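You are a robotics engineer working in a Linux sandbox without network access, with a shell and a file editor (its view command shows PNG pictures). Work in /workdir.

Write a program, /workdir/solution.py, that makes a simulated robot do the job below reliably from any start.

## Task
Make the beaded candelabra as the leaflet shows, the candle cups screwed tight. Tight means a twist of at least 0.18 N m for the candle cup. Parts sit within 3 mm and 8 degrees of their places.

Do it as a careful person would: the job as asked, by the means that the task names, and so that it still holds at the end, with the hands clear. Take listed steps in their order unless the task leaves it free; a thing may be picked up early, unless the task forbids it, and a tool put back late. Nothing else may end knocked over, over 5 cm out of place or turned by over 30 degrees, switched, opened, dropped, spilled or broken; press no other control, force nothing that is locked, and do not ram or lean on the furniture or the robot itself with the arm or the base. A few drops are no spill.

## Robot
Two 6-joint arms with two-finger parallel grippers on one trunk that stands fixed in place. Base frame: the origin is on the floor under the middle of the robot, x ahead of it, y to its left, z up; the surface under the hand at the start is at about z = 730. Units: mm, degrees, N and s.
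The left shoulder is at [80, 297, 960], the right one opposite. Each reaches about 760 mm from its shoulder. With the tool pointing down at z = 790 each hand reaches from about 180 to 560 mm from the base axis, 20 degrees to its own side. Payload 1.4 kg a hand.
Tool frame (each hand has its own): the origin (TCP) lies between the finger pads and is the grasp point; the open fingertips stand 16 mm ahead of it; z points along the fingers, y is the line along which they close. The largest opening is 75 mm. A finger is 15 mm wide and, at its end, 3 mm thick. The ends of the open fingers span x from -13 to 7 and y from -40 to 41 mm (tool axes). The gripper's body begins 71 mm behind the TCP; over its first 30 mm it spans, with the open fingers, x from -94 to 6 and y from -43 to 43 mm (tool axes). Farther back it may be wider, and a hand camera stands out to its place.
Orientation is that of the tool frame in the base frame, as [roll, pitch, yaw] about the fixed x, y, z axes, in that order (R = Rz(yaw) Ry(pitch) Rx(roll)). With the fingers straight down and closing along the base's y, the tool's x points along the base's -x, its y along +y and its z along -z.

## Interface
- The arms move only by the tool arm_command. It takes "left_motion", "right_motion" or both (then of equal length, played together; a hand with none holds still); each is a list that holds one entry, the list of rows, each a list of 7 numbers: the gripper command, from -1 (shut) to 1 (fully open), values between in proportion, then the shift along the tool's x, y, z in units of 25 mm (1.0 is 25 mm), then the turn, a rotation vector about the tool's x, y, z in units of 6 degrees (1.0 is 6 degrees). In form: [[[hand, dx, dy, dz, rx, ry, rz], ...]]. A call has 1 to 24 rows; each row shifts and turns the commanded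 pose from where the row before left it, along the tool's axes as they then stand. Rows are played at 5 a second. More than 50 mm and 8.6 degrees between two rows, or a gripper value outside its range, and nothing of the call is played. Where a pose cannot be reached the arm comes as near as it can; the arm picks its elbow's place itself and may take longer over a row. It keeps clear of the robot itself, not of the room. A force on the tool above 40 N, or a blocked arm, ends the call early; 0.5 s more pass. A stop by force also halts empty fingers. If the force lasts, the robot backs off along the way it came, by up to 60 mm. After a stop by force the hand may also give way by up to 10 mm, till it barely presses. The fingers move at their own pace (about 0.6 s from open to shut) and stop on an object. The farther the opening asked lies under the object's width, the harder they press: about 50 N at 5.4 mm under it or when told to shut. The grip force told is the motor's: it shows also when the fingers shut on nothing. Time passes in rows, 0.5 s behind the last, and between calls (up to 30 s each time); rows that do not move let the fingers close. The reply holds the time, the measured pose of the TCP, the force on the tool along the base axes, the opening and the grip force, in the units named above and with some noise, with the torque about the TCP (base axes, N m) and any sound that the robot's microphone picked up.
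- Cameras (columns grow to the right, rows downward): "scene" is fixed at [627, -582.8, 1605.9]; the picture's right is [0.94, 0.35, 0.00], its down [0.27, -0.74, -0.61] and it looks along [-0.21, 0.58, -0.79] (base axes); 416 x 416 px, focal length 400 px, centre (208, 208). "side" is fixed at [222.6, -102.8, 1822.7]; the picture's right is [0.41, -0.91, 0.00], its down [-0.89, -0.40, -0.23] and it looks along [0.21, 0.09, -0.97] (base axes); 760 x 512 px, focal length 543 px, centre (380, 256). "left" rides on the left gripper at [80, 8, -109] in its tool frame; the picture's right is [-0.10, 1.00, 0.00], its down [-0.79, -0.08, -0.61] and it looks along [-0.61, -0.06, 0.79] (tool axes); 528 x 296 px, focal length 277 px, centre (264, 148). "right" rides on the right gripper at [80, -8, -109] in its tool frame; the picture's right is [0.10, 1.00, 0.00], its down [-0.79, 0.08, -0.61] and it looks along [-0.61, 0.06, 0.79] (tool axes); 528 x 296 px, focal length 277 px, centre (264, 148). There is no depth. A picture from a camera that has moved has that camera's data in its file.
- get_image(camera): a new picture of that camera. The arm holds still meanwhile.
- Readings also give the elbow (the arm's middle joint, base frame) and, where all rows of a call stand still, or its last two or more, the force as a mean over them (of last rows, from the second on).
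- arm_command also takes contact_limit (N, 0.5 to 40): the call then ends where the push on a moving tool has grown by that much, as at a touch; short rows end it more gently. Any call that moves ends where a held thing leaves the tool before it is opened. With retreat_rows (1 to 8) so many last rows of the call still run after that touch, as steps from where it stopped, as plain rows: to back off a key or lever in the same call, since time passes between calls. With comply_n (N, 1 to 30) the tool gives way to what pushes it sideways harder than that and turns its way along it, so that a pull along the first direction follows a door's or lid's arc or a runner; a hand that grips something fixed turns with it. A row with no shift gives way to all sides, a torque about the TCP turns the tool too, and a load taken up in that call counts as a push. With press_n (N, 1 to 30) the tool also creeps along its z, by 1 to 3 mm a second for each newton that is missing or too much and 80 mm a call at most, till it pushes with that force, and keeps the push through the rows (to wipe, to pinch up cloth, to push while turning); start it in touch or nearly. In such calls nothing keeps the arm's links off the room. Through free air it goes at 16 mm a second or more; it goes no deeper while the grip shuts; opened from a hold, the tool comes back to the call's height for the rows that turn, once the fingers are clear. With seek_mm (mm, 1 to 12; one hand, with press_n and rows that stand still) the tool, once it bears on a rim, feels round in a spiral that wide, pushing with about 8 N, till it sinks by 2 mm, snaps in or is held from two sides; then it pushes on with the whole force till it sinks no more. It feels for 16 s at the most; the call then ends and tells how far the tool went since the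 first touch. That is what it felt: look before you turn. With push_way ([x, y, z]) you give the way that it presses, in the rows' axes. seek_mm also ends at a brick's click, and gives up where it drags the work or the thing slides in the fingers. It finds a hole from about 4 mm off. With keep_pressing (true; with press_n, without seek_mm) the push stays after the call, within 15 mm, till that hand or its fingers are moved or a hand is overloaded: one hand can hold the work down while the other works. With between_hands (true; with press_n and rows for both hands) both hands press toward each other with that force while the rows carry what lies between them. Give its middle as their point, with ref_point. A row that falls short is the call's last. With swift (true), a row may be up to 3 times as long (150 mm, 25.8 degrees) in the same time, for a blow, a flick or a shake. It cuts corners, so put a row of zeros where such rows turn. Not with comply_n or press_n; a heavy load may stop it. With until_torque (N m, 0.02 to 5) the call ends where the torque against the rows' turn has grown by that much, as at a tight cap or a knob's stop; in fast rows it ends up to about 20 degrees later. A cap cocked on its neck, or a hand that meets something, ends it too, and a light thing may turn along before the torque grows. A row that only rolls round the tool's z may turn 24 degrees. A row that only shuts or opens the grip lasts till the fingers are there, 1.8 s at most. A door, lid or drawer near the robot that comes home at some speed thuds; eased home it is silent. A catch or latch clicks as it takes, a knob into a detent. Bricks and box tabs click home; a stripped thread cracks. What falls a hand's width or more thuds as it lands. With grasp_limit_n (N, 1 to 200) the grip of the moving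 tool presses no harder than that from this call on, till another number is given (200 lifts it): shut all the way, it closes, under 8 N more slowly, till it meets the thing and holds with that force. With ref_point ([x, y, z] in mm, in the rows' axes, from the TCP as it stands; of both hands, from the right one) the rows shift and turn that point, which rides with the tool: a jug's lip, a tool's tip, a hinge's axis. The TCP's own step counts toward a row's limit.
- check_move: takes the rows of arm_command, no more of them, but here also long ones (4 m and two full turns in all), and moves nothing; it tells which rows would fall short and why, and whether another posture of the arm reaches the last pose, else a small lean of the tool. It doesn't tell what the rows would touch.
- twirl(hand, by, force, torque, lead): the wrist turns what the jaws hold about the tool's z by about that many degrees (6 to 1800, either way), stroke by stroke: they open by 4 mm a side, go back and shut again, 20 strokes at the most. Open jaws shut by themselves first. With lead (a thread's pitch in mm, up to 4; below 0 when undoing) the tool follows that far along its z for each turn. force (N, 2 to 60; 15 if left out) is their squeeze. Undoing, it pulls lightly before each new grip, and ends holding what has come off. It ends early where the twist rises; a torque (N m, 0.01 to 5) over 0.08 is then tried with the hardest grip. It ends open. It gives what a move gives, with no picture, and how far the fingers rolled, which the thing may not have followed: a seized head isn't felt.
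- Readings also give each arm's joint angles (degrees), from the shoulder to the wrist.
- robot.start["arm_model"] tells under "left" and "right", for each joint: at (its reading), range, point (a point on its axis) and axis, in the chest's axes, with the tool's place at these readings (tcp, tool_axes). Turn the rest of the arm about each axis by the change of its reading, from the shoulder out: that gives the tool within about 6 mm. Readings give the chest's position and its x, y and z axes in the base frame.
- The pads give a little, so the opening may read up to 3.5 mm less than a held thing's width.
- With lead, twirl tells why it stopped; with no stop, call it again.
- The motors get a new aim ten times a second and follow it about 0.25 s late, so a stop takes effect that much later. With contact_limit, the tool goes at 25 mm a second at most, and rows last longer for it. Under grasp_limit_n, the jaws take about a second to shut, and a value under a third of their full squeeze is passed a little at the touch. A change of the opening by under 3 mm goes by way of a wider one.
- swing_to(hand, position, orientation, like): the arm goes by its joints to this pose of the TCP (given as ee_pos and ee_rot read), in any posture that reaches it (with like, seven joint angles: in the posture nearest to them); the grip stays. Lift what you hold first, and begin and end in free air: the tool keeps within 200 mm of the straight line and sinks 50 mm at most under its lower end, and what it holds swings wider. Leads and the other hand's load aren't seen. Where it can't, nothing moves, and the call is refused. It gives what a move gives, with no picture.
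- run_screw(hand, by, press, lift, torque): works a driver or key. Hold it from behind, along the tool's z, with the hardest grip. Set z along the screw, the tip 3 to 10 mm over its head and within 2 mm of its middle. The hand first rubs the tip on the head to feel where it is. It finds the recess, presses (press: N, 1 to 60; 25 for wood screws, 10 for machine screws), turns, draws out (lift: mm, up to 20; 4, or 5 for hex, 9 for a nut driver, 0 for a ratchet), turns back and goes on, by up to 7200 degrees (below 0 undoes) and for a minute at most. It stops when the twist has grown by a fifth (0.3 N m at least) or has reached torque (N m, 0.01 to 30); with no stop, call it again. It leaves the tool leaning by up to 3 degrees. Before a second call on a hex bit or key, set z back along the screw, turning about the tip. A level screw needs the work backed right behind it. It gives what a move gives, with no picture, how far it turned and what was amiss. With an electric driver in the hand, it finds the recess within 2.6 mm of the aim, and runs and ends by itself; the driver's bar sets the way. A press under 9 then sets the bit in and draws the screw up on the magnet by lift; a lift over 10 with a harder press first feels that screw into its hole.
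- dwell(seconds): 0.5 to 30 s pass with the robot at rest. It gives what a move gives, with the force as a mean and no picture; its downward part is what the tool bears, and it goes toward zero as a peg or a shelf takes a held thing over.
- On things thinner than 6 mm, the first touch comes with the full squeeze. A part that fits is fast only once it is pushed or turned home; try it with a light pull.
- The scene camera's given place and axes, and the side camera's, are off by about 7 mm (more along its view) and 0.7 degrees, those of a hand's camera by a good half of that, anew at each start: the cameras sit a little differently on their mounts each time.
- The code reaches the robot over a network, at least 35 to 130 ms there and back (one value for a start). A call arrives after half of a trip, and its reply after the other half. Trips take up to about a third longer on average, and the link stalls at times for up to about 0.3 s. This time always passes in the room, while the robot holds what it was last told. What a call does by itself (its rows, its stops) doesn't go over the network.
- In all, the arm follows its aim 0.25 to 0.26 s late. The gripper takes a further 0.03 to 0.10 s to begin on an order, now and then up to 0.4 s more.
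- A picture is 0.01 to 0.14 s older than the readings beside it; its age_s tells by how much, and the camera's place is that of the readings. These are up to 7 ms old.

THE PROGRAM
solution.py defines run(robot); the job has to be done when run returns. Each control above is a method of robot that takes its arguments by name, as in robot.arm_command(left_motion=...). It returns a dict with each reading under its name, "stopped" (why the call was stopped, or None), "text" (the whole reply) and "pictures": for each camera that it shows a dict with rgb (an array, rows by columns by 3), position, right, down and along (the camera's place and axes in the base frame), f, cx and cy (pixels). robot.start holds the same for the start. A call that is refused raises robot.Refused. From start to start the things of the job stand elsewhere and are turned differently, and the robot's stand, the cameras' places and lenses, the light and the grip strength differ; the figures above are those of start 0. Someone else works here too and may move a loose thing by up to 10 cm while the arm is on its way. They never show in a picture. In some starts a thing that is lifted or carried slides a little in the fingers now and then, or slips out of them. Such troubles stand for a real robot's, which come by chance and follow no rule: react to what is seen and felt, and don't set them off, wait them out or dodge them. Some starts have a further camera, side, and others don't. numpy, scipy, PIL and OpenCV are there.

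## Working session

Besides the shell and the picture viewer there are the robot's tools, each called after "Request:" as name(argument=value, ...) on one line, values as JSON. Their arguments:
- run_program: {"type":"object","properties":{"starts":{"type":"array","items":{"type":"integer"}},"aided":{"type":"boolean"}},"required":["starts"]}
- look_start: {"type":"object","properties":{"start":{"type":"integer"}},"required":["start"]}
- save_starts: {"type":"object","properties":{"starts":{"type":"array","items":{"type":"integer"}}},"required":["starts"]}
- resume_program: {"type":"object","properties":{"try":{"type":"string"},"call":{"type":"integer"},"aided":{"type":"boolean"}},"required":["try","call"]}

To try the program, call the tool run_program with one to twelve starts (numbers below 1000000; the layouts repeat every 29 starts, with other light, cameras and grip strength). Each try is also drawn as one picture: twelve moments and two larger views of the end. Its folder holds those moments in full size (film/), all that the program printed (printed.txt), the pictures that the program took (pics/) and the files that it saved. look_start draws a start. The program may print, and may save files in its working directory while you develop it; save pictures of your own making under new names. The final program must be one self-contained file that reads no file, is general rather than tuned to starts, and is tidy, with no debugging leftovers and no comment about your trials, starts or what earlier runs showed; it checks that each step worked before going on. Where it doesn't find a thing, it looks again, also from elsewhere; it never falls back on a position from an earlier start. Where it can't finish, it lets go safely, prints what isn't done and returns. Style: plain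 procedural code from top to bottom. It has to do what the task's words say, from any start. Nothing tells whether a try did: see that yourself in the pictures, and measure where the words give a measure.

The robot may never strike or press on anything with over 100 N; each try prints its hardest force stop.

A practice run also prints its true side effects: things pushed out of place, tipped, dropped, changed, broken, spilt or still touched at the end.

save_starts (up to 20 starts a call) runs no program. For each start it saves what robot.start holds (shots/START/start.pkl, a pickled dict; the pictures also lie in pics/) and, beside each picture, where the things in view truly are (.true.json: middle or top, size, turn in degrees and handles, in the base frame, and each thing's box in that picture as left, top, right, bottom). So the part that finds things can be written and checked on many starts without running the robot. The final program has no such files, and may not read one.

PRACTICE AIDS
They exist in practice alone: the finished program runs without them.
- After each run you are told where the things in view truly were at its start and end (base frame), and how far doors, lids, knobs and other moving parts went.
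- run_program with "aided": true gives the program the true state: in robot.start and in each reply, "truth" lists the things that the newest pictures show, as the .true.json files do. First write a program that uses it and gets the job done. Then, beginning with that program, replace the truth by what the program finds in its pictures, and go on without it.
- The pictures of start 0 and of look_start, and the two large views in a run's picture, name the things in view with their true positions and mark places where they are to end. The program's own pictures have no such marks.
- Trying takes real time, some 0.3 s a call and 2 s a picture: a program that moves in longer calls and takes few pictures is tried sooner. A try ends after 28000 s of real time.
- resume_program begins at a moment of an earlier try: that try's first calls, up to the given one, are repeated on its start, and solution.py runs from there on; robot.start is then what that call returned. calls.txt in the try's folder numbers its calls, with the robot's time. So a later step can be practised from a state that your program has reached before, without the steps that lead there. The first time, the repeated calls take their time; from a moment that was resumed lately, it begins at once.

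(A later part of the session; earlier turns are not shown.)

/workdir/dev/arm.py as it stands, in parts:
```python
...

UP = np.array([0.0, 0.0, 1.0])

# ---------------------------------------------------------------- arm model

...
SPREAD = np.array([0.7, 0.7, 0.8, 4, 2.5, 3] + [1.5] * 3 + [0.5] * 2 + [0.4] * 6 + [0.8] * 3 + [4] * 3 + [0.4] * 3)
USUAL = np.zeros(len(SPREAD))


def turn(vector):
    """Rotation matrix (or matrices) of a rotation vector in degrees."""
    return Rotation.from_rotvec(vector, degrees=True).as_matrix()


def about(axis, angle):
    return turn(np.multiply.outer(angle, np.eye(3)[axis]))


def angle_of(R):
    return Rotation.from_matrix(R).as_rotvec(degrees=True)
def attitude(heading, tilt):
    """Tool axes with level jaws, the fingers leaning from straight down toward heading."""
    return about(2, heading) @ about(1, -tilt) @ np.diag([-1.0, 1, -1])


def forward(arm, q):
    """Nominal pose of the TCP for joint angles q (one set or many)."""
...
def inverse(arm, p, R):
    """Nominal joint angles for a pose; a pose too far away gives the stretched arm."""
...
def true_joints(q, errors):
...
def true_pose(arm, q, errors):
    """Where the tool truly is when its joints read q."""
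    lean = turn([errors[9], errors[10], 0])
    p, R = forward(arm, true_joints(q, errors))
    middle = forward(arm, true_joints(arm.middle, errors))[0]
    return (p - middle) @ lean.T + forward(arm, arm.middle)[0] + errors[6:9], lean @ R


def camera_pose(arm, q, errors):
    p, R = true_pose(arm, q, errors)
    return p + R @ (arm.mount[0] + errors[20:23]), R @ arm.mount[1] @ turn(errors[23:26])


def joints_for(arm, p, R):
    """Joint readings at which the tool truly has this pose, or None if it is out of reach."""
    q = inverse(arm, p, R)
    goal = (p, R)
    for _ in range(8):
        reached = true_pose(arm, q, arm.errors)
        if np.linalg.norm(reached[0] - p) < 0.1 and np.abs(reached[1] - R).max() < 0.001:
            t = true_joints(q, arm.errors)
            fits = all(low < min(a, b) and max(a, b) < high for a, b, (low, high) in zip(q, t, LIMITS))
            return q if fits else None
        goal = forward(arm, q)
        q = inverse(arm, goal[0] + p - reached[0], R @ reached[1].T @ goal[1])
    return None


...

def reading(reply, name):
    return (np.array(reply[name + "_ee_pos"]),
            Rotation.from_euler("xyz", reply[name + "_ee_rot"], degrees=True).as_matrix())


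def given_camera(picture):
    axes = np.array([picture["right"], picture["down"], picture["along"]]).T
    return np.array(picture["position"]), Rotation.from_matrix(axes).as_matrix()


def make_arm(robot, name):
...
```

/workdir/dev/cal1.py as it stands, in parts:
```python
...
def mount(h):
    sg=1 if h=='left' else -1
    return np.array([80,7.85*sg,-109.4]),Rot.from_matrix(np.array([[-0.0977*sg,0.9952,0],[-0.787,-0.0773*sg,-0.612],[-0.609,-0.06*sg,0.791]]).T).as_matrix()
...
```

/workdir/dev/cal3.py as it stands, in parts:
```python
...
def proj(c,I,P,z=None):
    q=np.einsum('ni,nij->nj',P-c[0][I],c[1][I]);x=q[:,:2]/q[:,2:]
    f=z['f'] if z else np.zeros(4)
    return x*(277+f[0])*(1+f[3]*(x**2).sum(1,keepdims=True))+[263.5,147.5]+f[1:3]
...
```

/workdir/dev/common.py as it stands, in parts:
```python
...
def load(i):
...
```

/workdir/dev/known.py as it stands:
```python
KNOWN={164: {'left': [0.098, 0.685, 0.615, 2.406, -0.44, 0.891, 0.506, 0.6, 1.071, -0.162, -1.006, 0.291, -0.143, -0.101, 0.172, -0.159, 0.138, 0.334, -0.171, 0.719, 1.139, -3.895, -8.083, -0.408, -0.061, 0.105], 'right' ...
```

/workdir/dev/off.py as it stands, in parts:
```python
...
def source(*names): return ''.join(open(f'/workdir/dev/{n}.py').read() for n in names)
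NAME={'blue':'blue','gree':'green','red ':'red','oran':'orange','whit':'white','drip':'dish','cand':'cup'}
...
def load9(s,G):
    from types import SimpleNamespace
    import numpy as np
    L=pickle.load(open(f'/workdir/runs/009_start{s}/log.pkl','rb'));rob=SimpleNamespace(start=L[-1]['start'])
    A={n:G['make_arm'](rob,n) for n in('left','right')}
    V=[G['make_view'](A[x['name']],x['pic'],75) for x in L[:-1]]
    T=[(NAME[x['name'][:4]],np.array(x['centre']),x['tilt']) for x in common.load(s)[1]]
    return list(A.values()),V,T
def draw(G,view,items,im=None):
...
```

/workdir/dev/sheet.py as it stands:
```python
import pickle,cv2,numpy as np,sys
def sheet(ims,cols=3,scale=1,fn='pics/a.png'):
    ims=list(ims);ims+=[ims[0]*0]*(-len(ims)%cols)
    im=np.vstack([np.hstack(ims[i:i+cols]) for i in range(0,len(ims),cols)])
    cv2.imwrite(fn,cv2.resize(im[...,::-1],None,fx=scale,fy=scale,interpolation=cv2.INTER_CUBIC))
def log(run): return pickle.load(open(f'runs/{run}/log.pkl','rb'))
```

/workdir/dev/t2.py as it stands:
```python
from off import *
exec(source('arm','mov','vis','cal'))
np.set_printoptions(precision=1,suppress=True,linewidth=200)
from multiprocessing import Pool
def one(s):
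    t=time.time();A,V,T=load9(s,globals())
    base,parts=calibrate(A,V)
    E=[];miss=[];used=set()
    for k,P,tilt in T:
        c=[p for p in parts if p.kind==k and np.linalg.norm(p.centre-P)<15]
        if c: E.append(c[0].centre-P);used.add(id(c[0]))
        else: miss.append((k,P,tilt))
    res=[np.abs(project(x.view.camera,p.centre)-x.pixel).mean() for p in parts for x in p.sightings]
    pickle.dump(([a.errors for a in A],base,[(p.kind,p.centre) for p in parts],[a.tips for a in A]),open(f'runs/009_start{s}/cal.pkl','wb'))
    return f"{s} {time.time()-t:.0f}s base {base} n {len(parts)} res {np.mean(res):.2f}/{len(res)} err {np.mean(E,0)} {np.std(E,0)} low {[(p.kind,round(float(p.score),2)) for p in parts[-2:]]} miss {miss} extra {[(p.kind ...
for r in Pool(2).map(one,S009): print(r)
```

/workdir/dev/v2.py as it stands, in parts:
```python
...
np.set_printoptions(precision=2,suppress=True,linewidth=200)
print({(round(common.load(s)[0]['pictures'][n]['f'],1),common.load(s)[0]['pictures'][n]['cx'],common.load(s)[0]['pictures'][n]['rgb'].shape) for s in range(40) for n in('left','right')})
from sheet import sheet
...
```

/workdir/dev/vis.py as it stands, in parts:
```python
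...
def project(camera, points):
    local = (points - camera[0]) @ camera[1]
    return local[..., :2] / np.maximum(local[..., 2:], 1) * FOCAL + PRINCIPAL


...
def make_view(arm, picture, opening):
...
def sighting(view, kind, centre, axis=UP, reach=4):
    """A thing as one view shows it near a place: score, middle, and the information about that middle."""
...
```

View /workdir/pics/a.png

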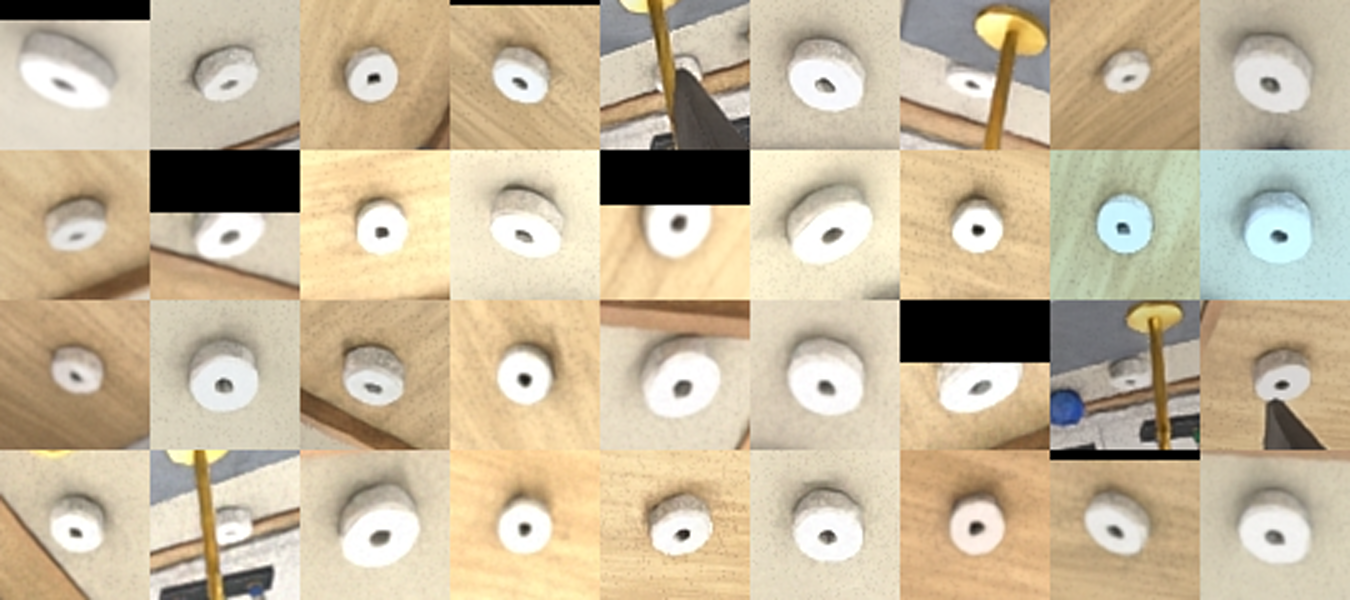

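```bash
cd /workdir; cat > dev/v3.py <<'E'
from off import *
exec(source('arm','mov','vis','cal'))
np.set_printoptions(precision=2,suppress=True,linewidth=200)
from sheet import sheet,log
from known import KNOWN
def views(run,s):
    rob=SimpleNamespace(start=common.load(s)[0]);A={n:make_arm(rob,n) for n in('left','right')}
    k=[k for k in KNOWN.values() if k['start']==s][0]
    for n in A: A[n].errors=np.array(k[n])
    out=[]
    for x in log(run):
        a=A[x['name']];p,R=forward(a,x['q']);c=p+R@a.mount[0];M=R@a.mount[1]
        v=make_view(a,dict(position=c,right=M[:,0],down=M[:,1],along=M[:,2],rgb=x['rgb']),x['w']);v.tag=x['tag'];v.truth=x['truth'];out.append(v)
    return out
if __name__=='__main__':
  C=[]
  for run,s in(('007_start9',9),('007_start10',10),('007_start34',34),('008_start10',10),('008_start34',34)):
    for v in views(run,s):
        if v.tag not in('hover','at','shut','lifted','above'): continue
        for x in v.truth:
            k=NAME[x['name'][:4]];P=np.array(x['centre']);d=np.linalg.norm(P-v.camera[0]);u=project(v.camera,P)
            if d<250 and x['tilt']<3 and (abs(u-PRINCIPAL)<PRINCIPAL-35).all():
                g=sighting(v,k,P,reach=6)
                if g and g.score>.6: C.append((k,d,v,g,run))
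  ims=[]
  for k in NEEDED:
    c=sorted([x for x in C if x[0]==k],key=lambda x:x[1]);seen=set();n=0
    for _,d,v,g,run in c:
        if run in seen or n>1: continue
        seen.add(run);n+=1
        Z=5;u=g.pixel.round().astype(int);big=cv2.resize(v.rgb,None,fx=Z,fy=Z,interpolation=cv2.INTER_CUBIC)
        for im in(big.copy(),draw(globals(),v,[(k,g.centre)],big)):
            ims.append(cv2.copyMakeBorder(im,250,250,250,250,0)[u[1]*Z+50:u[1]*Z+450,u[0]*Z+50:u[0]*Z+450][::-1,::-1])
  sheet(ims[:],8,0.55)
E
python3 dev/v3.py
```

```text
(no output)
```

View /workdir/pics/a.png

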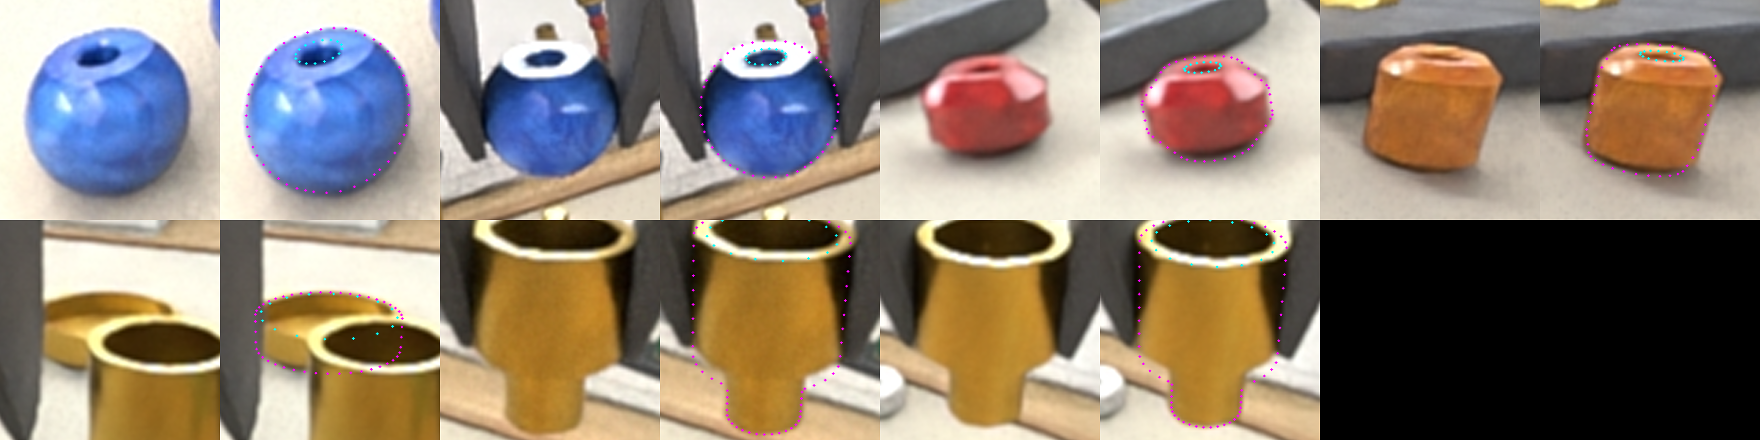

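```bash
cd /workdir; python3 - <<'E'
import re
s=open('dev/arm.py').read()
s=s.replace('''def about(axis, angle):
    return turn(np.multiply.outer(angle, np.eye(3)[axis]))
''','''def about(axis, angle):
    """Rotation matrix (or matrices) about the x, y or z axis."""
    angle = np.radians(angle)[..., None, None]
    return np.eye(3) + np.sin(angle) * CROSS[axis] + (1 - np.cos(angle)) * (CROSS[axis] @ CROSS[axis])
''')
s=s.replace('''UP = np.array([0.0, 0.0, 1.0])
''','''UP = np.array([0.0, 0.0, 1.0])
CROSS = np.array([np.cross(np.eye(3), axis) for axis in np.eye(3)])
''')
s=s.replace('''USUAL = np.zeros(len(SPREAD))
''','''USUAL = np.array([0, 0.3, 0.3] + [0] * 7 + [-0.55] + [0] * 4 + [-0.2, 0] + [0.2, 0.05, 0.38] + [0] * 6)
LIMITS = np.array([(-100, 100), (-20, 110), (20, 170), (-80, 84), (-80, 80), (-114, 114)])
''')
a=s.index('def joints_for');b=s.index('def reading')
s=s[:a]+'''def within_limits(q, margin=0):
    return bool(np.all(np.abs(q - LIMITS.mean(1)) < np.ptp(LIMITS, axis=1) / 2 - margin))


def joints_for(arm, p, R, margin=0):
    """Joint readings at which the tool truly has this pose, or None if it is out of reach."""
    q = inverse(arm, p, R)
    if not within_limits(q, -3):
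        return None
    for _ in range(8):
        reached = true_pose(arm, q, arm.errors)
        if np.linalg.norm(reached[0] - p) < 0.1 and np.abs(reached[1] - R).max() < 0.001:
            return q if within_limits(q, margin) and within_limits(true_joints(q, arm.errors), margin) else None
        goal = forward(arm, q)
        q = inverse(arm, goal[0] + p - reached[0], R @ reached[1].T @ goal[1])
    return None


'''+s[b:]
open('dev/arm.py','w').write(s)
E
cat > dev/v4.py <<'E'
from off import *
exec(source('arm','mov','vis','cal','sv'))
np.set_printoptions(precision=1,suppress=True,linewidth=200)
print(abs(about(1,20)-turn([0,20,0])).max(),len(USUAL),len(SPREAD))
rob=SimpleNamespace(start=common.load(0)[0]);L=make_arm(rob,'left');Rr=make_arm(rob,'right')
print([(j['range']) for j in rob.start['arm_model']['left']['joints']] if 'joints' in rob.start['arm_model']['left'] else rob.start['arm_model']['left'])
t=time.time()
for z in(750,790):
  for tl in(-45,-40,-35,-30,-20,0,15,30,40,52,56):
    o=[]
    for h in(0,30,60,90):
        r=[r for r in range(150,760,5) if joints_for(L,np.array([60.+r,300,z]),attitude(h,tl)) is not None];o.append((min(r),max(r)) if r else None)
    print(z,tl,o)
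print(time.time()-t)
for s in(3,32,5,34): print(s,[(x['name'][:6],x['centre']) for x in common.load(s)[1] if x['centre'][0]>720])
E
python3 dev/v4.py
```

```text
1.1102230246251565e-16 26 26
{'at': [7.99, 2.67, 0.0, 105.95, 71.3, 89.92, 7.92], 'range': [[-148.0, 173.0], [-88.0, 118.0], [0.0, 0.0], [2.0, 175.0], [-88.0, 88.0], [2.0, 178.0], [-118.0, 118.0]], 'point': [[60.0, 300.0, -40.9], [79.8, 297.2, 0.0], [79.8, 297.2, 0.0], [92.0, 295.5, 263.7], [340.9, 260.6, 242.3], [380.1, 255.1, 168.4], [341.0, 260.5, 133.0]], 'axis': [[0.0, 0.0, -1.0], [0.139, 0.9903, 0.0], [0.0, 0.0, 0.0], [0.139, 0.9903, 0.0], [0.139, 0.9903, 0.0], [0.9903, -0.139, 0.0014], [-0.0012, 0.0017, 1.0]], 'slides': [False, False, False, False, False, False, False], 'tcp': [297.2, 260.3, 2.0], 'tool_axes': [[-1.0, 0.0011, -0.0012], [0.0011, 1.0, -0.0017], [0.0012, -0.0017, -1.0]]}
750 -45 [(150, 270), (150, 290), (150, 360), (150, 490)]
750 -40 [(150, 295), (150, 315), (150, 385), (150, 495)]
750 -35 [(150, 320), (150, 340), (150, 405), (150, 505)]
750 -30 [(150, 345), (150, 365), (150, 425), (150, 510)]
750 -20 [(150, 400), (150, 415), (150, 460), (150, 520)]
750 0 [(150, 490), (150, 495), (150, 510), (150, 530)]
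750 15 [(150, 550), (150, 550), (150, 540), (150, 530)]
750 30 [(210, 615), (195, 605), (150, 570), (150, 525)]
750 40 [(250, 655), (230, 640), (150, 590), (220, 520)]
750 52 [(290, 695), (260, 675), (150, 610), (380, 500)]
750 56 [(315, 705), (265, 685), (160, 615), (455, 490)]
790 -45 [(150, 250), (150, 270), (150, 350), (150, 490)]
790 -40 [(150, 275), (150, 300), (150, 370), (150, 495)]
790 -35 [(150, 305), (150, 325), (150, 395), (150, 505)]
790 -30 [(150, 330), (150, 350), (150, 415), (150, 510)]
790 -20 [(150, 385), (150, 405), (150, 450), (150, 515)]
790 0 [(150, 485), (150, 490), (150, 505), (150, 525)]
790 15 [(150, 550), (150, 545), (150, 540), (150, 530)]
790 30 [(195, 610), (175, 600), (150, 570), (150, 525)]
790 40 [(240, 655), (215, 635), (150, 585), (215, 515)]
790 52 [(290, 695), (260, 675), (150, 610), (380, 495)]
790 56 [(305, 710), (270, 685), (160, 615), (455, 480)]
5.11920428276062
3 [('orange', [794.0, -199.0, 742.0])]
32 [('orange', [794.0, -199.0, 742.0])]
5 [('white ', [743.0, 210.0, 736.0])]
34 [('white ', [743.0, 210.0, 736.0])]
```

```bash
cd /workdir; cp dev/vis.py dev/vis_old.py; cp dev/cal.py dev/cal_old.py
cat > dev/vis.py <<'E'


# ---------------------------------------------------------------- shapes

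def ball(radius, height):
    return [(np.sqrt(radius ** 2 - z ** 2), z) for z in np.linspace(-height / 2, height / 2, 9)]


def shape(colour, *solids, marks=None, hold=0):
    """A thing of revolution: convex solids of (radius, height) rings, the circles seen on its face,
    and the height at which the fingers take it."""
    rings = np.array([ring for solid in solids for ring in solid], float)
    return SimpleNamespace(colour=colour, solids=solids, rings=rings, radius=rings[:, 0].max(), half=rings[-1, 1],
                           marks=[(3.7, rings[-1, 1])] if marks is None else marks, hold=hold)


SHAPES = {
    "blue": shape("blue", ball(13, 21)),
    "green": shape("green", ball(16, 26)),
    "red": shape("red", [(8, -10), (12.6, -3.5), (12.6, 3.5), (8, 10)]),
    "orange": shape("orange", [(7.5, -12), (10, -8), (10, 8), (7.5, 12)], hold=3),
    "white": shape("white", [(10.5, -6), (12, -3.5), (12, 3.5), (10.5, 6)], hold=1),
    "dish": shape("brass", [(22.5, -5), (22.5, 5)], marks=[(21, 5), (3.7, -2.5)], hold=1.5),
    "cup": shape("brass", [(7, -18), (7, -5)], [(11, -6), (13.5, -4), (13.5, 18)], marks=[(11.3, 18)], hold=6),
    "collar": shape("brass", [(13.5, -1.5), (13.5, 1.5)], marks=[]),
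}
CIRCLE = np.array([[np.cos(a), np.sin(a), 0] for a in np.linspace(0, 2 * np.pi, 48, endpoint=False)])
# One finger and its slide in the tool frame; y counts outward from the pad.
FINGER = np.array([[6, 0, 15], [6, 2, 15], [-5, 0, 15], [6, 7, -10], [6, 24, -56], [6, 24, -70], [6, 0, -70],
                   [-42, 0, -34], [-60, 0, -38], [-60, 24, -70]], float)
SLIDE = np.array(list(itertools.product((7, -70), (-36, 24), (-64, -85))), float)
FOCAL, PRINCIPAL = 277.0, np.array([263.5, 147.5])


def frame_of(axis):
    """A rotation that takes the vertical to this axis."""
    across = CROSS[2] @ axis
    size = np.linalg.norm(across)
    return turn((across / size if size > 1e-9 else np.array([1.0, 0, 0])) * np.degrees(np.arctan2(size, axis[2])))


def lean_of(kind, axis):
    """Degrees by which a part is off upright; a bead's two ends are alike."""
    return np.degrees(np.arccos(np.clip(axis[2] if SHAPES[kind].colour == "brass" else abs(axis[2]), -1, 1)))


def rest_height(kind, axis):
    """Height of a part's middle over its lowest point."""
    return (SHAPES[kind].rings @ [np.hypot(axis[0], axis[1]), -axis[2]]).max()


def project(camera, points):
    local = (points - camera[0]) @ camera[1]
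    return local[..., :2] / np.maximum(local[..., 2:], 1) * FOCAL + PRINCIPAL


def on_level(camera, pixel, height):
    way = np.append((pixel - PRINCIPAL) / FOCAL, 1) @ camera[1].T
    return camera[0] + way * (height - camera[0][2]) / min(way[2], -0.05)


def along_polygon(corners, count):
    """Evenly spaced points on an open polygon, and its direction at them."""
    length = np.append(0, np.cumsum(np.linalg.norm(np.diff(corners, axis=0), axis=1)))
    at = np.linspace(0, length[-1], 2 * count + 1)
    points = np.stack([np.interp(at, length, column) for column in corners.T], -1)
    return points[1::2], points[2::2] - points[:-1:2]


def inside_hull(hull, pixels, margin):
    sides = np.roll(hull, -1, 0) - hull
    outward = sides[:, ::-1] * [1, -1] / (np.linalg.norm(sides, axis=1, keepdims=True) + 1e-9)
    return (pixels @ outward.T - (hull * outward).sum(1) < -margin).all(1)


def hulls_of(camera, solids, centre, axis=UP):
    """The points of each solid that bound it in the camera's picture."""
    ring = CIRCLE @ frame_of(axis).T
    clouds = [np.concatenate([centre + r * ring + z * axis for r, z in solid]) for solid in solids]
    return [cloud[cv2.convexHull(project(camera, cloud).astype(np.float32), returnPoints=False)[:, 0]]
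            for cloud in clouds]


def silhouette(camera, hulls, covers=()):
    """Points and directions of the outer edge of these hulls, as far as no cover hides it."""
    flat = [project(camera, hull) for hull in [*hulls, *covers]]
    pieces = []
    for index, hull in enumerate(hulls):
        points, ways = along_polygon(np.vstack([hull, hull[:1]]), 48)
        pixels, shown = project(camera, points), np.ones(len(points), bool)
        for other in flat[:index] + flat[index + 1:]:
            shown &= ~inside_hull(other, pixels, -0.7)
        pieces.append((points[shown], ways[shown]))
    return [np.concatenate(column) for column in zip(*pieces)]


def outline(camera, kind, centre, axis=UP):
    """Points and directions of a part's silhouette, then the same for the marks on its face."""
    form = SHAPES[kind]
    if form.colour != "brass" and axis @ (camera[0] - centre) < 0:
        axis = -axis
    ring = CIRCLE @ frame_of(axis).T
    marks = [(np.zeros((0, 3)), np.zeros((0, 3)))]
    for r, z in form.marks:
        sight = camera[0] - centre - z * axis
        if sight @ axis / np.linalg.norm(sight) > (0.15 if z > 0 else 0.45):
            marks.append(along_polygon(centre + z * axis + r * np.vstack([ring, ring[:1]]), 16))
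    return (silhouette(camera, hulls_of(camera, form.solids, centre, axis)),
            [np.concatenate(column) for column in zip(*marks)])


# ---------------------------------------------------------------- pictures

def hand_camera(arm):
    """The hand's camera in its tool frame."""
    return arm.mount[0] + arm.errors[20:23], arm.mount[1] @ turn(arm.errors[23:26])


def finger_points(points, opening, side):
    return (points + [0, opening / 2, 0]) * [1, side, 1]


def blot(view, pixels):
    """Leave the convex patch around these pixels out of all matching."""
    cv2.fillConvexPoly(view.free, cv2.convexHull(np.round(pixels).astype(np.int32)), 0)


def settle_view(view):
    """Bring a view's camera and the mask of the gripper up to the arm's newest calibration."""
    arm = view.arm
    view.camera = camera_pose(arm, view.q, arm.errors)
    view.tool = true_pose(arm, view.q, arm.errors)
    view.free = np.ones(view.rgb.shape[:2], np.float32)
    for side, solid in itertools.product((1, -1), (FINGER, SLIDE)):
        blot(view, project(hand_camera(arm), finger_points(solid, view.opening, side)))
    view.free = cv2.erode(view.free, np.ones((3, 3)))


def slopes_of(image):
    """Products of a picture's colour gradients, from which the slope in any direction follows."""
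    contrast = (image - 0.5 * image.mean(2, keepdims=True)) / np.median(image[:110])
    dx, dy = (cv2.Scharr(contrast, cv2.CV_32F, *order) / 32 for order in ((1, 0), (0, 1)))
    return np.dstack([(dx * dx).sum(2), (dx * dy).sum(2), (dy * dy).sum(2)])


def make_view(arm, picture, opening):
    """A hand camera's picture, with its colours reckoned against the grey of the fingers."""
    place, axes = given_camera(picture)
    R = axes @ arm.mount[1].T
    view = SimpleNamespace(arm=arm, q=inverse(arm, place - R @ arm.mount[0], R), rgb=picture["rgb"], opening=opening)
    settle_view(view)
    smooth = cv2.GaussianBlur(view.rgb.astype(np.float32), (0, 0), 0.7)
    log = np.log(smooth + 8)
    tone = np.dstack([log[..., 0] - log[..., 1], log[..., 1] - log[..., 2], log.mean(2)])
    grey = tone[cv2.dilate(view.free, np.ones((11, 11))) == 0]
    view.tone = tone - np.median(grey[grey[:, 2] < np.percentile(grey[:, 2], 75)], 0)
    view.slopes = slopes_of(smooth)
    return view


def take_view(arm):
    picture = arm.robot.get_image(camera=arm.name)["pictures"][arm.name]
    return make_view(arm, picture, width(arm))


def likeness(tone, colour):
    """From 0 to 1, how well tones (log red/green, log green/blue, log brightness) fit a colour."""
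    a, b, light = np.moveaxis(tone, -1, 0)
    margins = {
        "blue": lambda: [(-a - b - 0.3) / 0.2, (-b - 0.15) / 0.15],
        "green": lambda: [(-a - 0.2) / 0.15, (b - 0.05) / 0.15],
        "red": lambda: [(a - 0.33) / 0.2, (0.3 * a - b) / 0.15],
        "orange": lambda: [(a - 0.28) / 0.12, (b - 0.38) / 0.15, (2.6 * a - 0.05 - b) / 0.2, (b - 0.6 * a) / 0.15],
        "white": lambda: [(0.06 - b) / 0.08, (b + 0.12) / 0.1, (light - 0.6) / 0.3],
        "pale": lambda: [(light - 2 * np.abs(b + 0.1) - 0.7) / 1.6],
        "brass": lambda: [(b - 2.2 * a - 0.1) / 0.2, (a + 0.1) / 0.1, (b - 0.2) / 0.15],
        "slate": lambda: [(0.03 - b) / 0.06, (b + 0.25) / 0.1, (0.9 - light) / 0.2],
    }[colour]()
    return np.clip(0.5 + np.min(margins, 0), 0, 1)


def sample(image, pixels):
    flat = pixels.reshape(len(pixels), -1, 2).astype(np.float32)
    return cv2.remap(image, flat, None, cv2.INTER_LINEAR).reshape(pixels.shape[:-1] + image.shape[2:])


def drawn(camera, points, ways):
    """Pixels of edge points and the edge's normals there."""
    pixels = project(camera, points)
    along = project(camera, points + 0.01 * ways) - pixels
    return pixels, along[:, ::-1] * [1, -1] / (np.linalg.norm(along, axis=1, keepdims=True) + 1e-12)


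def edge_strength(view, pixels, normals):
    """Slope of the picture across and along edges with these normals; pixels is (edge, place, 2)."""
    xx, xy, yy = np.moveaxis(sample(view.slopes, pixels), -1, 0)
    nx, ny = normals[:, :1], normals[:, 1:]
    across = np.maximum(xx * nx * nx + 2 * xy * nx * ny + yy * ny * ny, 0)
    return np.sqrt(across), np.sqrt(np.maximum(xx + yy - across, 0))


def edge_score(view, pixels, normals, seen=1.0):
    across, along = edge_strength(view, pixels, normals)
    weight = seen * np.ones_like(across)
    return (weight * (across - along) / (across + along + 0.02)).sum(0) / (weight.sum(0) + 2)


def shifts_within(reach):
    steps = np.arange(-np.ceil(reach), np.ceil(reach) + 1)
    grid = np.stack(np.meshgrid(steps, steps), -1).reshape(-1, 2)
    return grid[np.linalg.norm(grid, axis=1) <= reach + 0.5]


def shifted(view, centre, shift):
    """The place at the same depth that shows this many pixels away."""
    depth = (centre - view.camera[0]) @ view.camera[1][:, 2]
    return centre + view.camera[1][:, :2] @ shift * depth / FOCAL


def match(view, kind, centre, axis=UP, reach=4):
    """Best score of a part within reach mm of a place, and where it has it; None if it can't be seen there."""
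    middle, depth = project(view.camera, centre), (centre - view.camera[0]) @ view.camera[1][:, 2]
    if depth < 60 or (np.abs(middle - PRINCIPAL) > PRINCIPAL).any():
        return None
    edge, marks = outline(view.camera, kind, centre, axis)
    pixels, normals = drawn(view.camera, *edge)
    shifts = shifts_within(reach * FOCAL / depth)
    seen = sample(view.free, pixels[:, None] + shifts)
    if seen.mean() < 0.5:
        return None
    score = edge_score(view, pixels[:, None] + shifts, normals, seen)
    if len(marks[0]):
        spots, across = drawn(view.camera, *marks)
        spots = spots[:, None] + shifts
        score = 0.75 * score + 0.25 * edge_score(view, spots, across, sample(view.free, spots))
    size = np.linalg.norm(pixels - middle, axis=1).mean()
    for sign, band in ((0.3, pixels - 0.2 * size * normals), (0.2, (pixels + middle) / 2),
                       (-0.5, pixels + (2 + 0.1 * size) * normals)):
        spots = band[::2, None] + shifts
        seen = sample(view.free, spots)
        score += sign * (seen * likeness(sample(view.tone, spots), SHAPES[kind].colour)).sum(0) / (seen.sum(0) + 1)
    best = np.argmax(score)
    return score[best], shifted(view, centre, shifts[best])


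def edge_offsets(view, pixels, normals, reach):
    """How far along its normal each edge point truly lies, and how much that can be trusted."""
    steps = np.arange(-reach, reach + 0.01, 0.25)
    across, along = edge_strength(view, pixels[:, None] + steps[:, None] * normals[:, None], normals)
    strength = np.maximum(across - 0.7 * along, 0)
    peak = np.argmax(strength * np.exp(-(steps / reach) ** 2), 1)
    top = strength[np.arange(len(peak)), peak]
    weight = np.maximum(strength - 0.6 * top[:, None], 0) * (np.abs(steps - steps[peak][:, None]) < 1.6)
    return (weight * steps).sum(1) / (weight.sum(1) + 1e-9), top / (top + 0.03)


def slides(points, directions=np.eye(3)):
    """How points move for 1 mm along each direction."""
    return directions[:, None] + 0 * points


def spins(points, pivot, axes=np.eye(3)):
    """How points move for 1 degree about each axis."""
    return np.cross(np.radians(axes)[:, None], points - pivot)


def fit_edges(view, points, ways, motions, spread):
    """Least-squares amounts of some motions that lay edge points on the picture's edges,
    and the information matrix of the picture about those amounts."""
    amounts, prior = np.zeros(len(motions)), np.diag(1 / np.square(spread))
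    for reach in (3, 2, 2):
        moved = points + np.tensordot(amounts, motions, 1)
        pixels, normals = drawn(view.camera, moved, ways)
        slope = np.einsum("mpd,pd->pm", project(view.camera, moved + 0.1 * motions) - pixels, normals) / 0.1
        offsets, trust = edge_offsets(view, pixels, normals, reach)
        trust *= sample(view.free, pixels[:, None])[:, 0]
        step = np.zeros(len(motions))
        for scale in (3, 1, 0.6, 0.6):
            weight = trust / (1 + ((offsets - slope @ step) / scale) ** 2)
            information = slope.T * weight @ slope
            step = np.linalg.solve(information + prior, slope.T @ (weight * offsets) - prior @ amounts)
        amounts += step
    return amounts, information


def sighting(view, kind, centre, axis=UP, reach=4):
    """A part as one view shows it near a place: score, middle, and the information about that middle."""
    found = match(view, kind, centre, axis, reach)
    if found is None:
        return None
    score, centre = found
    points, ways = outline(view.camera, kind, centre, axis)[0]
    step, information = fit_edges(view, points, ways, slides(points), [15, 15, 15])
    return SimpleNamespace(view=view, kind=kind, score=score, centre=centre + step, information=information,
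                           pixel=project(view.camera, centre + step))
E
cat > dev/cal.py <<'E'


# ---------------------------------------------------------------- finding the base and the parts

NEEDED = {"blue": 3, "green": 1, "red": 2, "orange": 3, "white": 3, "dish": 3, "cup": 3}
TABLE, TRAY_TOP, RIM_TOP, BASE_TOP, COLLAR_TOP = 730.0, 739.0, 744.0, 757.0, 760.0
TRAY, BASE = np.array([136.0, 300]), np.array([37.0, 114])
ROD_SPACING, ROD_RADIUS = 78.0, 3.0
ROD_TIP = {-1: 831.5, 0: 897.5, 1: 831.5}
GRID = np.stack(np.meshgrid(np.arange(220, 850, 3.0), np.arange(-580, 580, 3.0), [0], indexing="ij"), -1)[:, :, 0]


def on_base(base, points):
    """Points of the candelabra's own frame (heights as they are) in the robot's; base is x, y and yaw."""
    return np.asarray(points) @ about(2, base[2]).T + [base[0], base[1], 0]


def off_base(base, points):
    return (points - [base[0], base[1], 0]) @ about(2, base[2])


def rod_point(base, rod, height):
    return on_base(base, [0, rod * ROD_SPACING, height])


def ground(base, places):
    """Height of what lies under places, and the distance to the nearest step in it."""
    local = np.abs(off_base(base, places)[..., :2])
    tray, slab = (local - TRAY).max(-1), (local - BASE).max(-1)
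    return np.where(slab < 0, BASE_TOP, np.where(tray < 0, TRAY_TOP, TABLE)), np.minimum(abs(tray), abs(slab))


def from_above(views, colour, height):
    """The table as these views show it from above: a grid at this height, and the likeness to a colour on it."""
    grid = GRID + np.multiply.outer(height, UP)
    total, weight = np.zeros(grid.shape[:2], np.float32), np.full(grid.shape[:2], 1e-3, np.float32)
    for view in views:
        pixels = project(view.camera, grid)
        distance = np.linalg.norm(grid - view.camera[0], axis=-1)
        seen = sample(view.free, pixels) * np.minimum(250 / distance, 1.3) ** 4 * (distance < 520)
        total += seen * sample(likeness(view.tone, colour), pixels)
        weight += seen
    return grid, total / weight


def guesses(views, kind, count, floor):
    """The likeliest places of a kind of part, by colour alone; a white bead shows best by its bright top."""
    form = SHAPES[kind]
    if kind == "white":
        grid, colour = from_above(views, "pale", floor + 2 * form.half)
        colour = cv2.morphologyEx(colour, cv2.MORPH_TOPHAT, np.ones((11, 11)))
        grid = grid - form.half * UP
    else:
        grid, colour = from_above(views, form.colour, floor + form.half)
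    blob = cv2.GaussianBlur(colour, (0, 0), form.radius / 5) - cv2.GaussianBlur(colour, (0, 0), form.radius / 2)
    peaks = (blob == cv2.dilate(blob, np.ones((9, 9)))) & (blob > (0.01 if kind == "white" else 0.06))
    return grid[peaks][np.argsort(-blob[peaks])[:count]]


def fuse(sightings, guess, spread):
    """The place that several sightings and a guess agree on."""
    total = np.diag(1 / np.square(spread))
    pull = total @ guess
    for s in sightings:
        weight = np.linalg.inv(4 * np.linalg.inv(s.information + 1e-4 * np.eye(3)) + 0.5 * np.eye(3))
        total, pull = total + weight, pull + weight @ s.centre
    return np.linalg.solve(total, pull)


def examine(views, kind, guess, axis=UP, reach=12, slack=6):
    """A part of this kind as the views show it within reach mm of a guess whose height is good to slack mm."""
    centre = guess
    for radius in (reach, 3):
        seen = [sighting(view, kind, centre, axis, radius)
                for view in views if np.linalg.norm(centre - view.camera[0]) < 520]
        seen = sorted((s for s in seen if s), key=lambda s: -s.score)
        if not seen:
            return None
        good = [s for s in seen if s.score > 0.7 * seen[0].score] or seen[:1]
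        centre = fuse(good, guess, [50, 50, slack])
    score = np.mean([s.score for s in seen[:len(seen) // 2 + 1]])
    return SimpleNamespace(kind=kind, centre=centre, axis=axis, sightings=good, score=score, slack=5, rod=None)


def identify(views, base, kind, guess, reach=12):
    """A part resting near a guess: upright if it clearly looks so, else in the lie that fits best."""
    floor, step = ground(base, guess)
    slack = 0.5 if step > SHAPES[kind].radius + 5 else 4

    def resting(place, axis, radius):
        return examine(views, kind, np.append(place[:2], floor + rest_height(kind, axis)), axis, radius, slack)

    upright = resting(guess, UP, reach)
    if upright is None or upright.score < 0.25:
        return None
    brass = SHAPES[kind].colour == "brass"
    axes = list(CIRCLE[:48 if brass else 24:2]) + [-UP] * brass
    views = [s.view for s in upright.sightings[:3]]
    others = [resting(upright.centre, axis, 6) for axis in axes]
    best = max((part for part in others if part), key=lambda part: part.score, default=upright)
    return best if best.score > resting(upright.centre, UP, 6).score + 0.05 else upright


def find_base(views):
    """Place and yaw of the slate base, or None."""
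    grid, slate = from_above(views, "slate", BASE_TOP)
    brass = cv2.GaussianBlur(from_above(views, "brass", COLLAR_TOP)[1], (0, 0), 2)
    pad = np.mgrid[-48:49, -48:49].transpose(1, 2, 0) * 3.0
    best = (0, None)
    for yaw in range(-30, 31, 3):
        local = pad @ about(2, yaw)[:2, :2]
        rods = sum(np.linalg.norm(local - [0, rod * ROD_SPACING], axis=-1) < 7 for rod in ROD_TIP)
        slab = (np.abs(local) < BASE).all(-1)
        score = cv2.filter2D(slate, -1, slab / slab.sum()) + cv2.filter2D(brass, -1, rods / rods.sum())
        if score.max() > best[0]:
            best = (score.max(), np.append(grid.reshape(-1, 3)[score.argmax(), :2], yaw))
    return best[1] if best[0] > 0.7 else None


def find_parts(views, base, wanted, known=(), any_lie=False):
    """The loose parts of the wanted kinds that the views show beside the known ones, the surest first."""
    floor, found = ground(base, GRID)[0], []
    taken = [part.centre for part in known] + [rod_point(base, rod, COLLAR_TOP) for rod in ROD_TIP]
    for kind, count in wanted.items():
        for guess in guesses(views, kind, NEEDED[kind] + (10 if kind in ("white", "dish", "cup") else 3), floor):
            if all(np.linalg.norm((guess - place)[:2]) > 18 for place in taken):
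                part = identify(views, base, kind, guess) if any_lie else examine(views, kind, guess)
                found += [part] if part and part.score > 0.5 else []
    parts = []
    for part in sorted(found, key=lambda part: -part.score):
        apart = all(np.linalg.norm((part.centre - place)[:2]) > 19 for place in taken)
        if apart and sum(other.kind == part.kind for other in parts) < wanted[part.kind]:
            parts.append(part)
            taken.append(part.centre)
    return parts


# ---------------------------------------------------------------- calibration

FINGERTIP = np.array([6.0, 1, 15])
FINGER_RIM = np.array([[6, 12.5, -28], [6, 7, -10], [6, 2, 15], [6, 0, 15], [-5, 0, 15], [-25, 0, -13]], float)


def find_fingertips(arm, views):
    """Pixels of the two open fingertips, which stand still while all behind them blurs."""
    still = np.mean([view.rgb for view in views], 0).astype(np.float32)
    view = SimpleNamespace(camera=hand_camera(arm), slopes=slopes_of(cv2.GaussianBlur(still, (0, 0), 0.7)),
                           free=np.ones(still.shape[:2], np.float32))
    tips = []
    for side in (1, -1):
        points, ways = along_polygon(finger_points(FINGER_RIM, 75, side), 60)
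        pixels, normals = drawn(view.camera, points, ways)
        tip = finger_points(FINGERTIP, 75, side)
        shifts = shifts_within(28)
        move = shifted(view, tip, shifts[np.argmax(edge_score(view, pixels[:, None] + shifts, normals))]) - tip
        across = view.camera[1].T[:2]
        step = fit_edges(view, points + move, ways, slides(points, across), [3, 3])[0]
        tips.append(project(view.camera, tip + move + step @ across))
    return np.array(tips)


def adjust(arms, marks, base=None):
    """Fit both arms' errors, the marks' places and the base to all sightings of the marks."""
    seen = [(index, s) for index, mark in enumerate(marks) for s in mark.sightings]
    loose = np.array([mark.rod is None for mark in marks], bool)
    start = np.array([mark.centre for mark in marks]).reshape(-1, 3)
    slack = np.array([[100, 100, mark.slack] for mark in marks]).reshape(-1, 3)[loose]
    fixed = np.array([[0, mark.rod * ROD_SPACING, mark.centre[2]] for mark in marks if mark.rod is not None])
    tips = np.array([finger_points(FINGERTIP, 75, side) for side in (1, -1)])
    own = [[(index, s) for index, s in seen if s.view.arm is arm] for arm in arms]
    data = [(np.array([index for index, _ in rows], int), np.array([s.view.q for _, s in rows]).reshape(-1, 6),
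             np.array([s.pixel for _, s in rows]).reshape(-1, 2)) for rows in own]
    count = len(SPREAD) * len(arms)

    def unpack(x):
        places = start.copy()
        places[loose] += x[count + 3:].reshape(-1, 3)
        if len(fixed):
            places[~loose] = on_base(base + x[count:count + 3], fixed)
        return x[:count].reshape(len(arms), -1) * SPREAD + USUAL, places

    def misfit(x):
        errors, places = unpack(x)
        pixels = []
        for arm, error, (index, q, pixel) in zip(arms, errors, data):
            mount = (arm.mount[0] + error[20:23], arm.mount[1] @ turn(error[23:26]))
            pixels.append(2 * (project(mount, tips) - arm.tips))
            if len(index):
                p, R = camera_pose(arm, q, error)
                local = np.einsum("ni,nij->nj", places[index] - p, R)
                pixels.append(local[:, :2] / local[:, 2:] * FOCAL + PRINCIPAL - pixel)
        pixels = np.concatenate(pixels).ravel()
        return np.concatenate([pixels / (1 + pixels ** 2 / 2) ** 0.3, x[:count], x[count:count + 3] / 100,
                               (x[count + 3:].reshape(-1, 3) / slack).ravel()])

    first = np.concatenate([(arm.errors - USUAL) / SPREAD for arm in arms] + [np.zeros(3 + 3 * loose.sum())])
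    x = least_squares(misfit, first, ftol=1e-4, max_nfev=25).x
    errors, places = unpack(x)
    for arm, error in zip(arms, errors):
        arm.errors = error
    for mark, place in zip(marks, places):
        mark.centre = place
    return None if base is None else base + x[count:count + 3]


def align_wrist(arm, sightings):
    """Search for the wrist's zeros at which this arm's views agree best on where the beads lie."""
    q = np.array([s.view.q for s in sightings])
    ways = np.array([np.append((s.pixel - PRINCIPAL) / FOCAL, 1) for s in sightings])
    heights = np.array([735 + SHAPES[s.kind].half for s in sightings])
    pairs = np.array([[a.kind == b.kind and a.view is not b.view for a in sightings] for b in sightings])

    def agreement(errors):
        p, R = camera_pose(arm, q, errors)
        way = np.einsum("nij,nj->ni", R, ways)
        places = p + way * ((heights - p[:, 2]) / way[:, 2])[:, None]
        return (pairs / (1 + ((places[:, None] - places) ** 2).sum(-1) / 64)).sum()

    grid = itertools.product(range(-10, 11, 2), range(-6, 7, 2), range(-8, 9, 2))
    arm.errors = max((np.r_[arm.errors[:3], zeros, arm.errors[6:]] for zeros in grid), key=agreement)


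def gather(sightings, gap):
    """Group sightings of one kind that point to the same place."""
    marks = []
    for s in sorted(sightings, key=lambda s: -s.information.trace()):
        place = on_level(s.view.camera, s.pixel, 735 + SHAPES[s.kind].half)
        near = [m for m in marks if m.kind == s.kind and np.linalg.norm(m.centre - place) < gap]
        if not near:
            marks.append(SimpleNamespace(kind=s.kind, centre=place, sightings=[s], slack=5, rod=None))
        elif all(other.view is not s.view for other in near[0].sightings):
            near[0].sightings.append(s)
    return [mark for mark in marks if len(mark.sightings) > 1]


def calibrate(arms, views):
    """Learn both arms' errors from their views of the table. Gives the base (or None) and the parts."""
    def refit(marks, base=None):
        base = adjust(arms, marks, base)
        for view in views:
            settle_view(view)
        return base

    for arm in arms:
        arm.tips = find_fingertips(arm, [view for view in views if view.arm is arm])
    refit([])
    beads = [sighting(view, kind, guess, reach=7) for view in views for kind in ("blue", "green", "red", "orange")
             for guess in guesses([view], kind, 4, 735)]
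    beads = [s for s in beads if s and s.score > 0.6]
    for arm in arms:
        own = [s for s in beads if s.view.arm is arm]
        if own:
            align_wrist(arm, own)
    for view in views:
        settle_view(view)
    for gap in (25, 15):
        refit(gather(beads, gap))
    base = find_base(views)
    if base is None:
        return None, []
    parts = find_parts(views, base, NEEDED)
    for part in parts:
        height, step = ground(base, part.centre)
        if step > SHAPES[part.kind].radius + 5:
            part.centre[2], part.slack = height + SHAPES[part.kind].half, 0.5
    collars = [examine(views, "collar", rod_point(base, rod, COLLAR_TOP - 1.5)) for rod in ROD_TIP]
    if not all(collars):
        return None, []
    for rod, collar in zip(ROD_TIP, collars):
        collar.rod, collar.centre[2] = rod, COLLAR_TOP - 1.5
    return refit(parts + collars, base), parts
E
cat >> dev/mov.py <<'E'


def width(arm):
    return arm.reply[arm.name + "_width"]
E
python3 dev/t2.py | cut -c1-330
```

```text
1 21s base [531.5 -55.6   0.1] n 17 res 0.49/113 err [-0.3 -0.8 -0.1] [0.5 0.6 0.5] low [('orange', 0.89), ('white', 0.56)] miss [('white', array([ 555., -276.,  745.]), 0), ('white', array([578., 161., 745.]), 0)] extra [('white', array([742.,  15., 736.]), 0.56)] mp [ 3.1 -3.  -9.5] [ 0.1 -1.   0.9]
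3 14s base [531.5  45.    0.4] n 18 res 0.45/114 err [ 0.1 -0.9  0.1] [1.  0.6 0.3] low [('white', 0.78), ('white', 0.54)] miss [('white', array([440., 136., 745.]), 0)] extra [('white', array([766., 108., 736.]), 0.54)] mp [ 2.2  0.5 -7. ] [-1.  -1.2 -0.9]
5 21s base [531.2 -54.7   0.5] n 18 res 0.51/111 err [-0.5  0.2  0. ] [1.1 0.7 0.7] low [('white', 0.59), ('orange', 0.58)] miss [('white', array([ 598., -134.,  745.]), 0)] extra [('white', array([ 776., -117.,  736.]), 0.59)] mp [ 1.3 -4.7 -2.1] [ 5.6  3.6 -5. ]
6 14s base [532.2  45.7  -0.1] n 18 res 0.42/110 err [0.8 0.9 0.1] [0.6 1.  0.4] low [('red', 0.85), ('white', 0.57)] miss [('white', array([636.,  44., 745.]), 0)] extra [('white', array([775.,  66., 736.]), 0.57)] mp [ 3.  -1.7 -9. ] [-2.3 -1.   3.8]
11 9s base [530.3  45.5   0.2] n 18 res 0.46/98 err [-1.3  0.6  0. ] [1.2 0.6 0.3] low [('white', 0.56), ('white', 0.55)] miss [('white', array([ 536., -164.,  745.]), 0), ('white', array([446., -99., 745.]), 0)] extra [('white', array([755.,  60., 736.]), 0.56), ('white', array([707.,  49., 736.]), 0.55)] mp [-4.4 -1.5 -2.6] [-
15 8s base [531.1  95.8   0.3] n 17 res 0.46/111 err [0.2 1.  0.1] [0.5 0.4 0.3] low [('dish', 0.88), ('white', 0.71)] miss [('white', array([440., 227., 745.]), 0)] extra [] mp [-2.3  0.1  0.6] [0.5 3.4 2.7]
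16 11s base [530.8  43.7  -0.1] n 18 res 0.42/99 err [-0.9 -0.5 -0. ] [0.7 0.5 0.2] low [('orange', 0.8), ('white', 0.51)] miss [('white', array([438., 245., 745.]), 0)] extra [('white', array([751.,  53., 736.]), 0.51)] mp [ 2.2 -1.7  1.9] [-0.5 -2.  -5.9]
18 8s base [532.2  45.    0.1] n 17 res 0.46/115 err [ 0.3 -0.1  0.2] [0.7 1.1 0.5] low [('orange', 0.93), ('orange', 0.63)] miss [('white', array([442., 171., 745.]), 0)] extra [] mp [-5.5  0.1  3.3] [-4.8 -2.   3.7]
21 9s base [580.8  -4.1   0.2] n 18 res 0.45/116 err [-0.7  0.8 -0.1] [0.8 0.5 0.5] low [('orange', 0.82), ('white', 0.65)] miss [] extra [] mp [-6.5 -0.9 -2.6] [-5.9 -2.2  0.1]
27 8s base [530.9  -4.2   0.2] n 18 res 0.46/111 err [-0.3  0.6  0. ] [1.1 0.8 0.3] low [('white', 0.81), ('white', 0.75)] miss [] extra [] mp [-1.6 -2.1 -1. ] [-1.  -2.2  6.5]
31 10s base [531.6 -55.    0.2] n 18 res 0.53/119 err [-0.   0.1  0.1] [0.9 0.7 0.2] low [('orange', 0.89), ('white', 0.89)] miss [] extra [] mp [-6.3 -0.4  1.9] [-0.6  1.7 -1.1]
36 8s base [531.4 -55.4  -0.2] n 18 res 0.55/114 err [-0.2 -0.4  0.1] [1.1 0.7 0.4] low [('white', 0.89), ('white', 0.89)] miss [] extra [] mp [ 6.1 -0.5 -6.1] [-1.  -3.2 -2.5]
```

```bash
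cd /workdir; cat > dev/v5.py <<'E'
from off import *
exec(source('arm','mov','vis','cal'))
from sheet import sheet
def loaded(s):
    A,V,T=load9(s,globals());E,base,P,tips=pickle.load(open(f'runs/009_start{s}/cal.pkl','rb'))
    for a,e in zip(A,E): a.errors=e
    for v in V: settle_view(v)
    return A,V,T,base
if __name__=='__main__':
  ims=[]
  for s in(1,11,15):
    A,V,T,base=loaded(s)
    g,c=from_above(V,'pale',ground(base,GRID)[0]+12)
    th=cv2.morphologyEx(c,cv2.MORPH_TOPHAT,np.ones((11,11)))
    for im in(c*255,th*1200):
        im=np.dstack([np.clip(im,0,255).astype(np.uint8)]*3).copy()
        for k,C,_ in T:
            if k=='white': cv2.circle(im,(int((C[1]+580)/3),int((C[0]-220)/3)),9,(255,0,0))
        ims.append(im)
  sheet(ims,2,2)
E
python3 dev/v5.py
```

```text
(no output)
```

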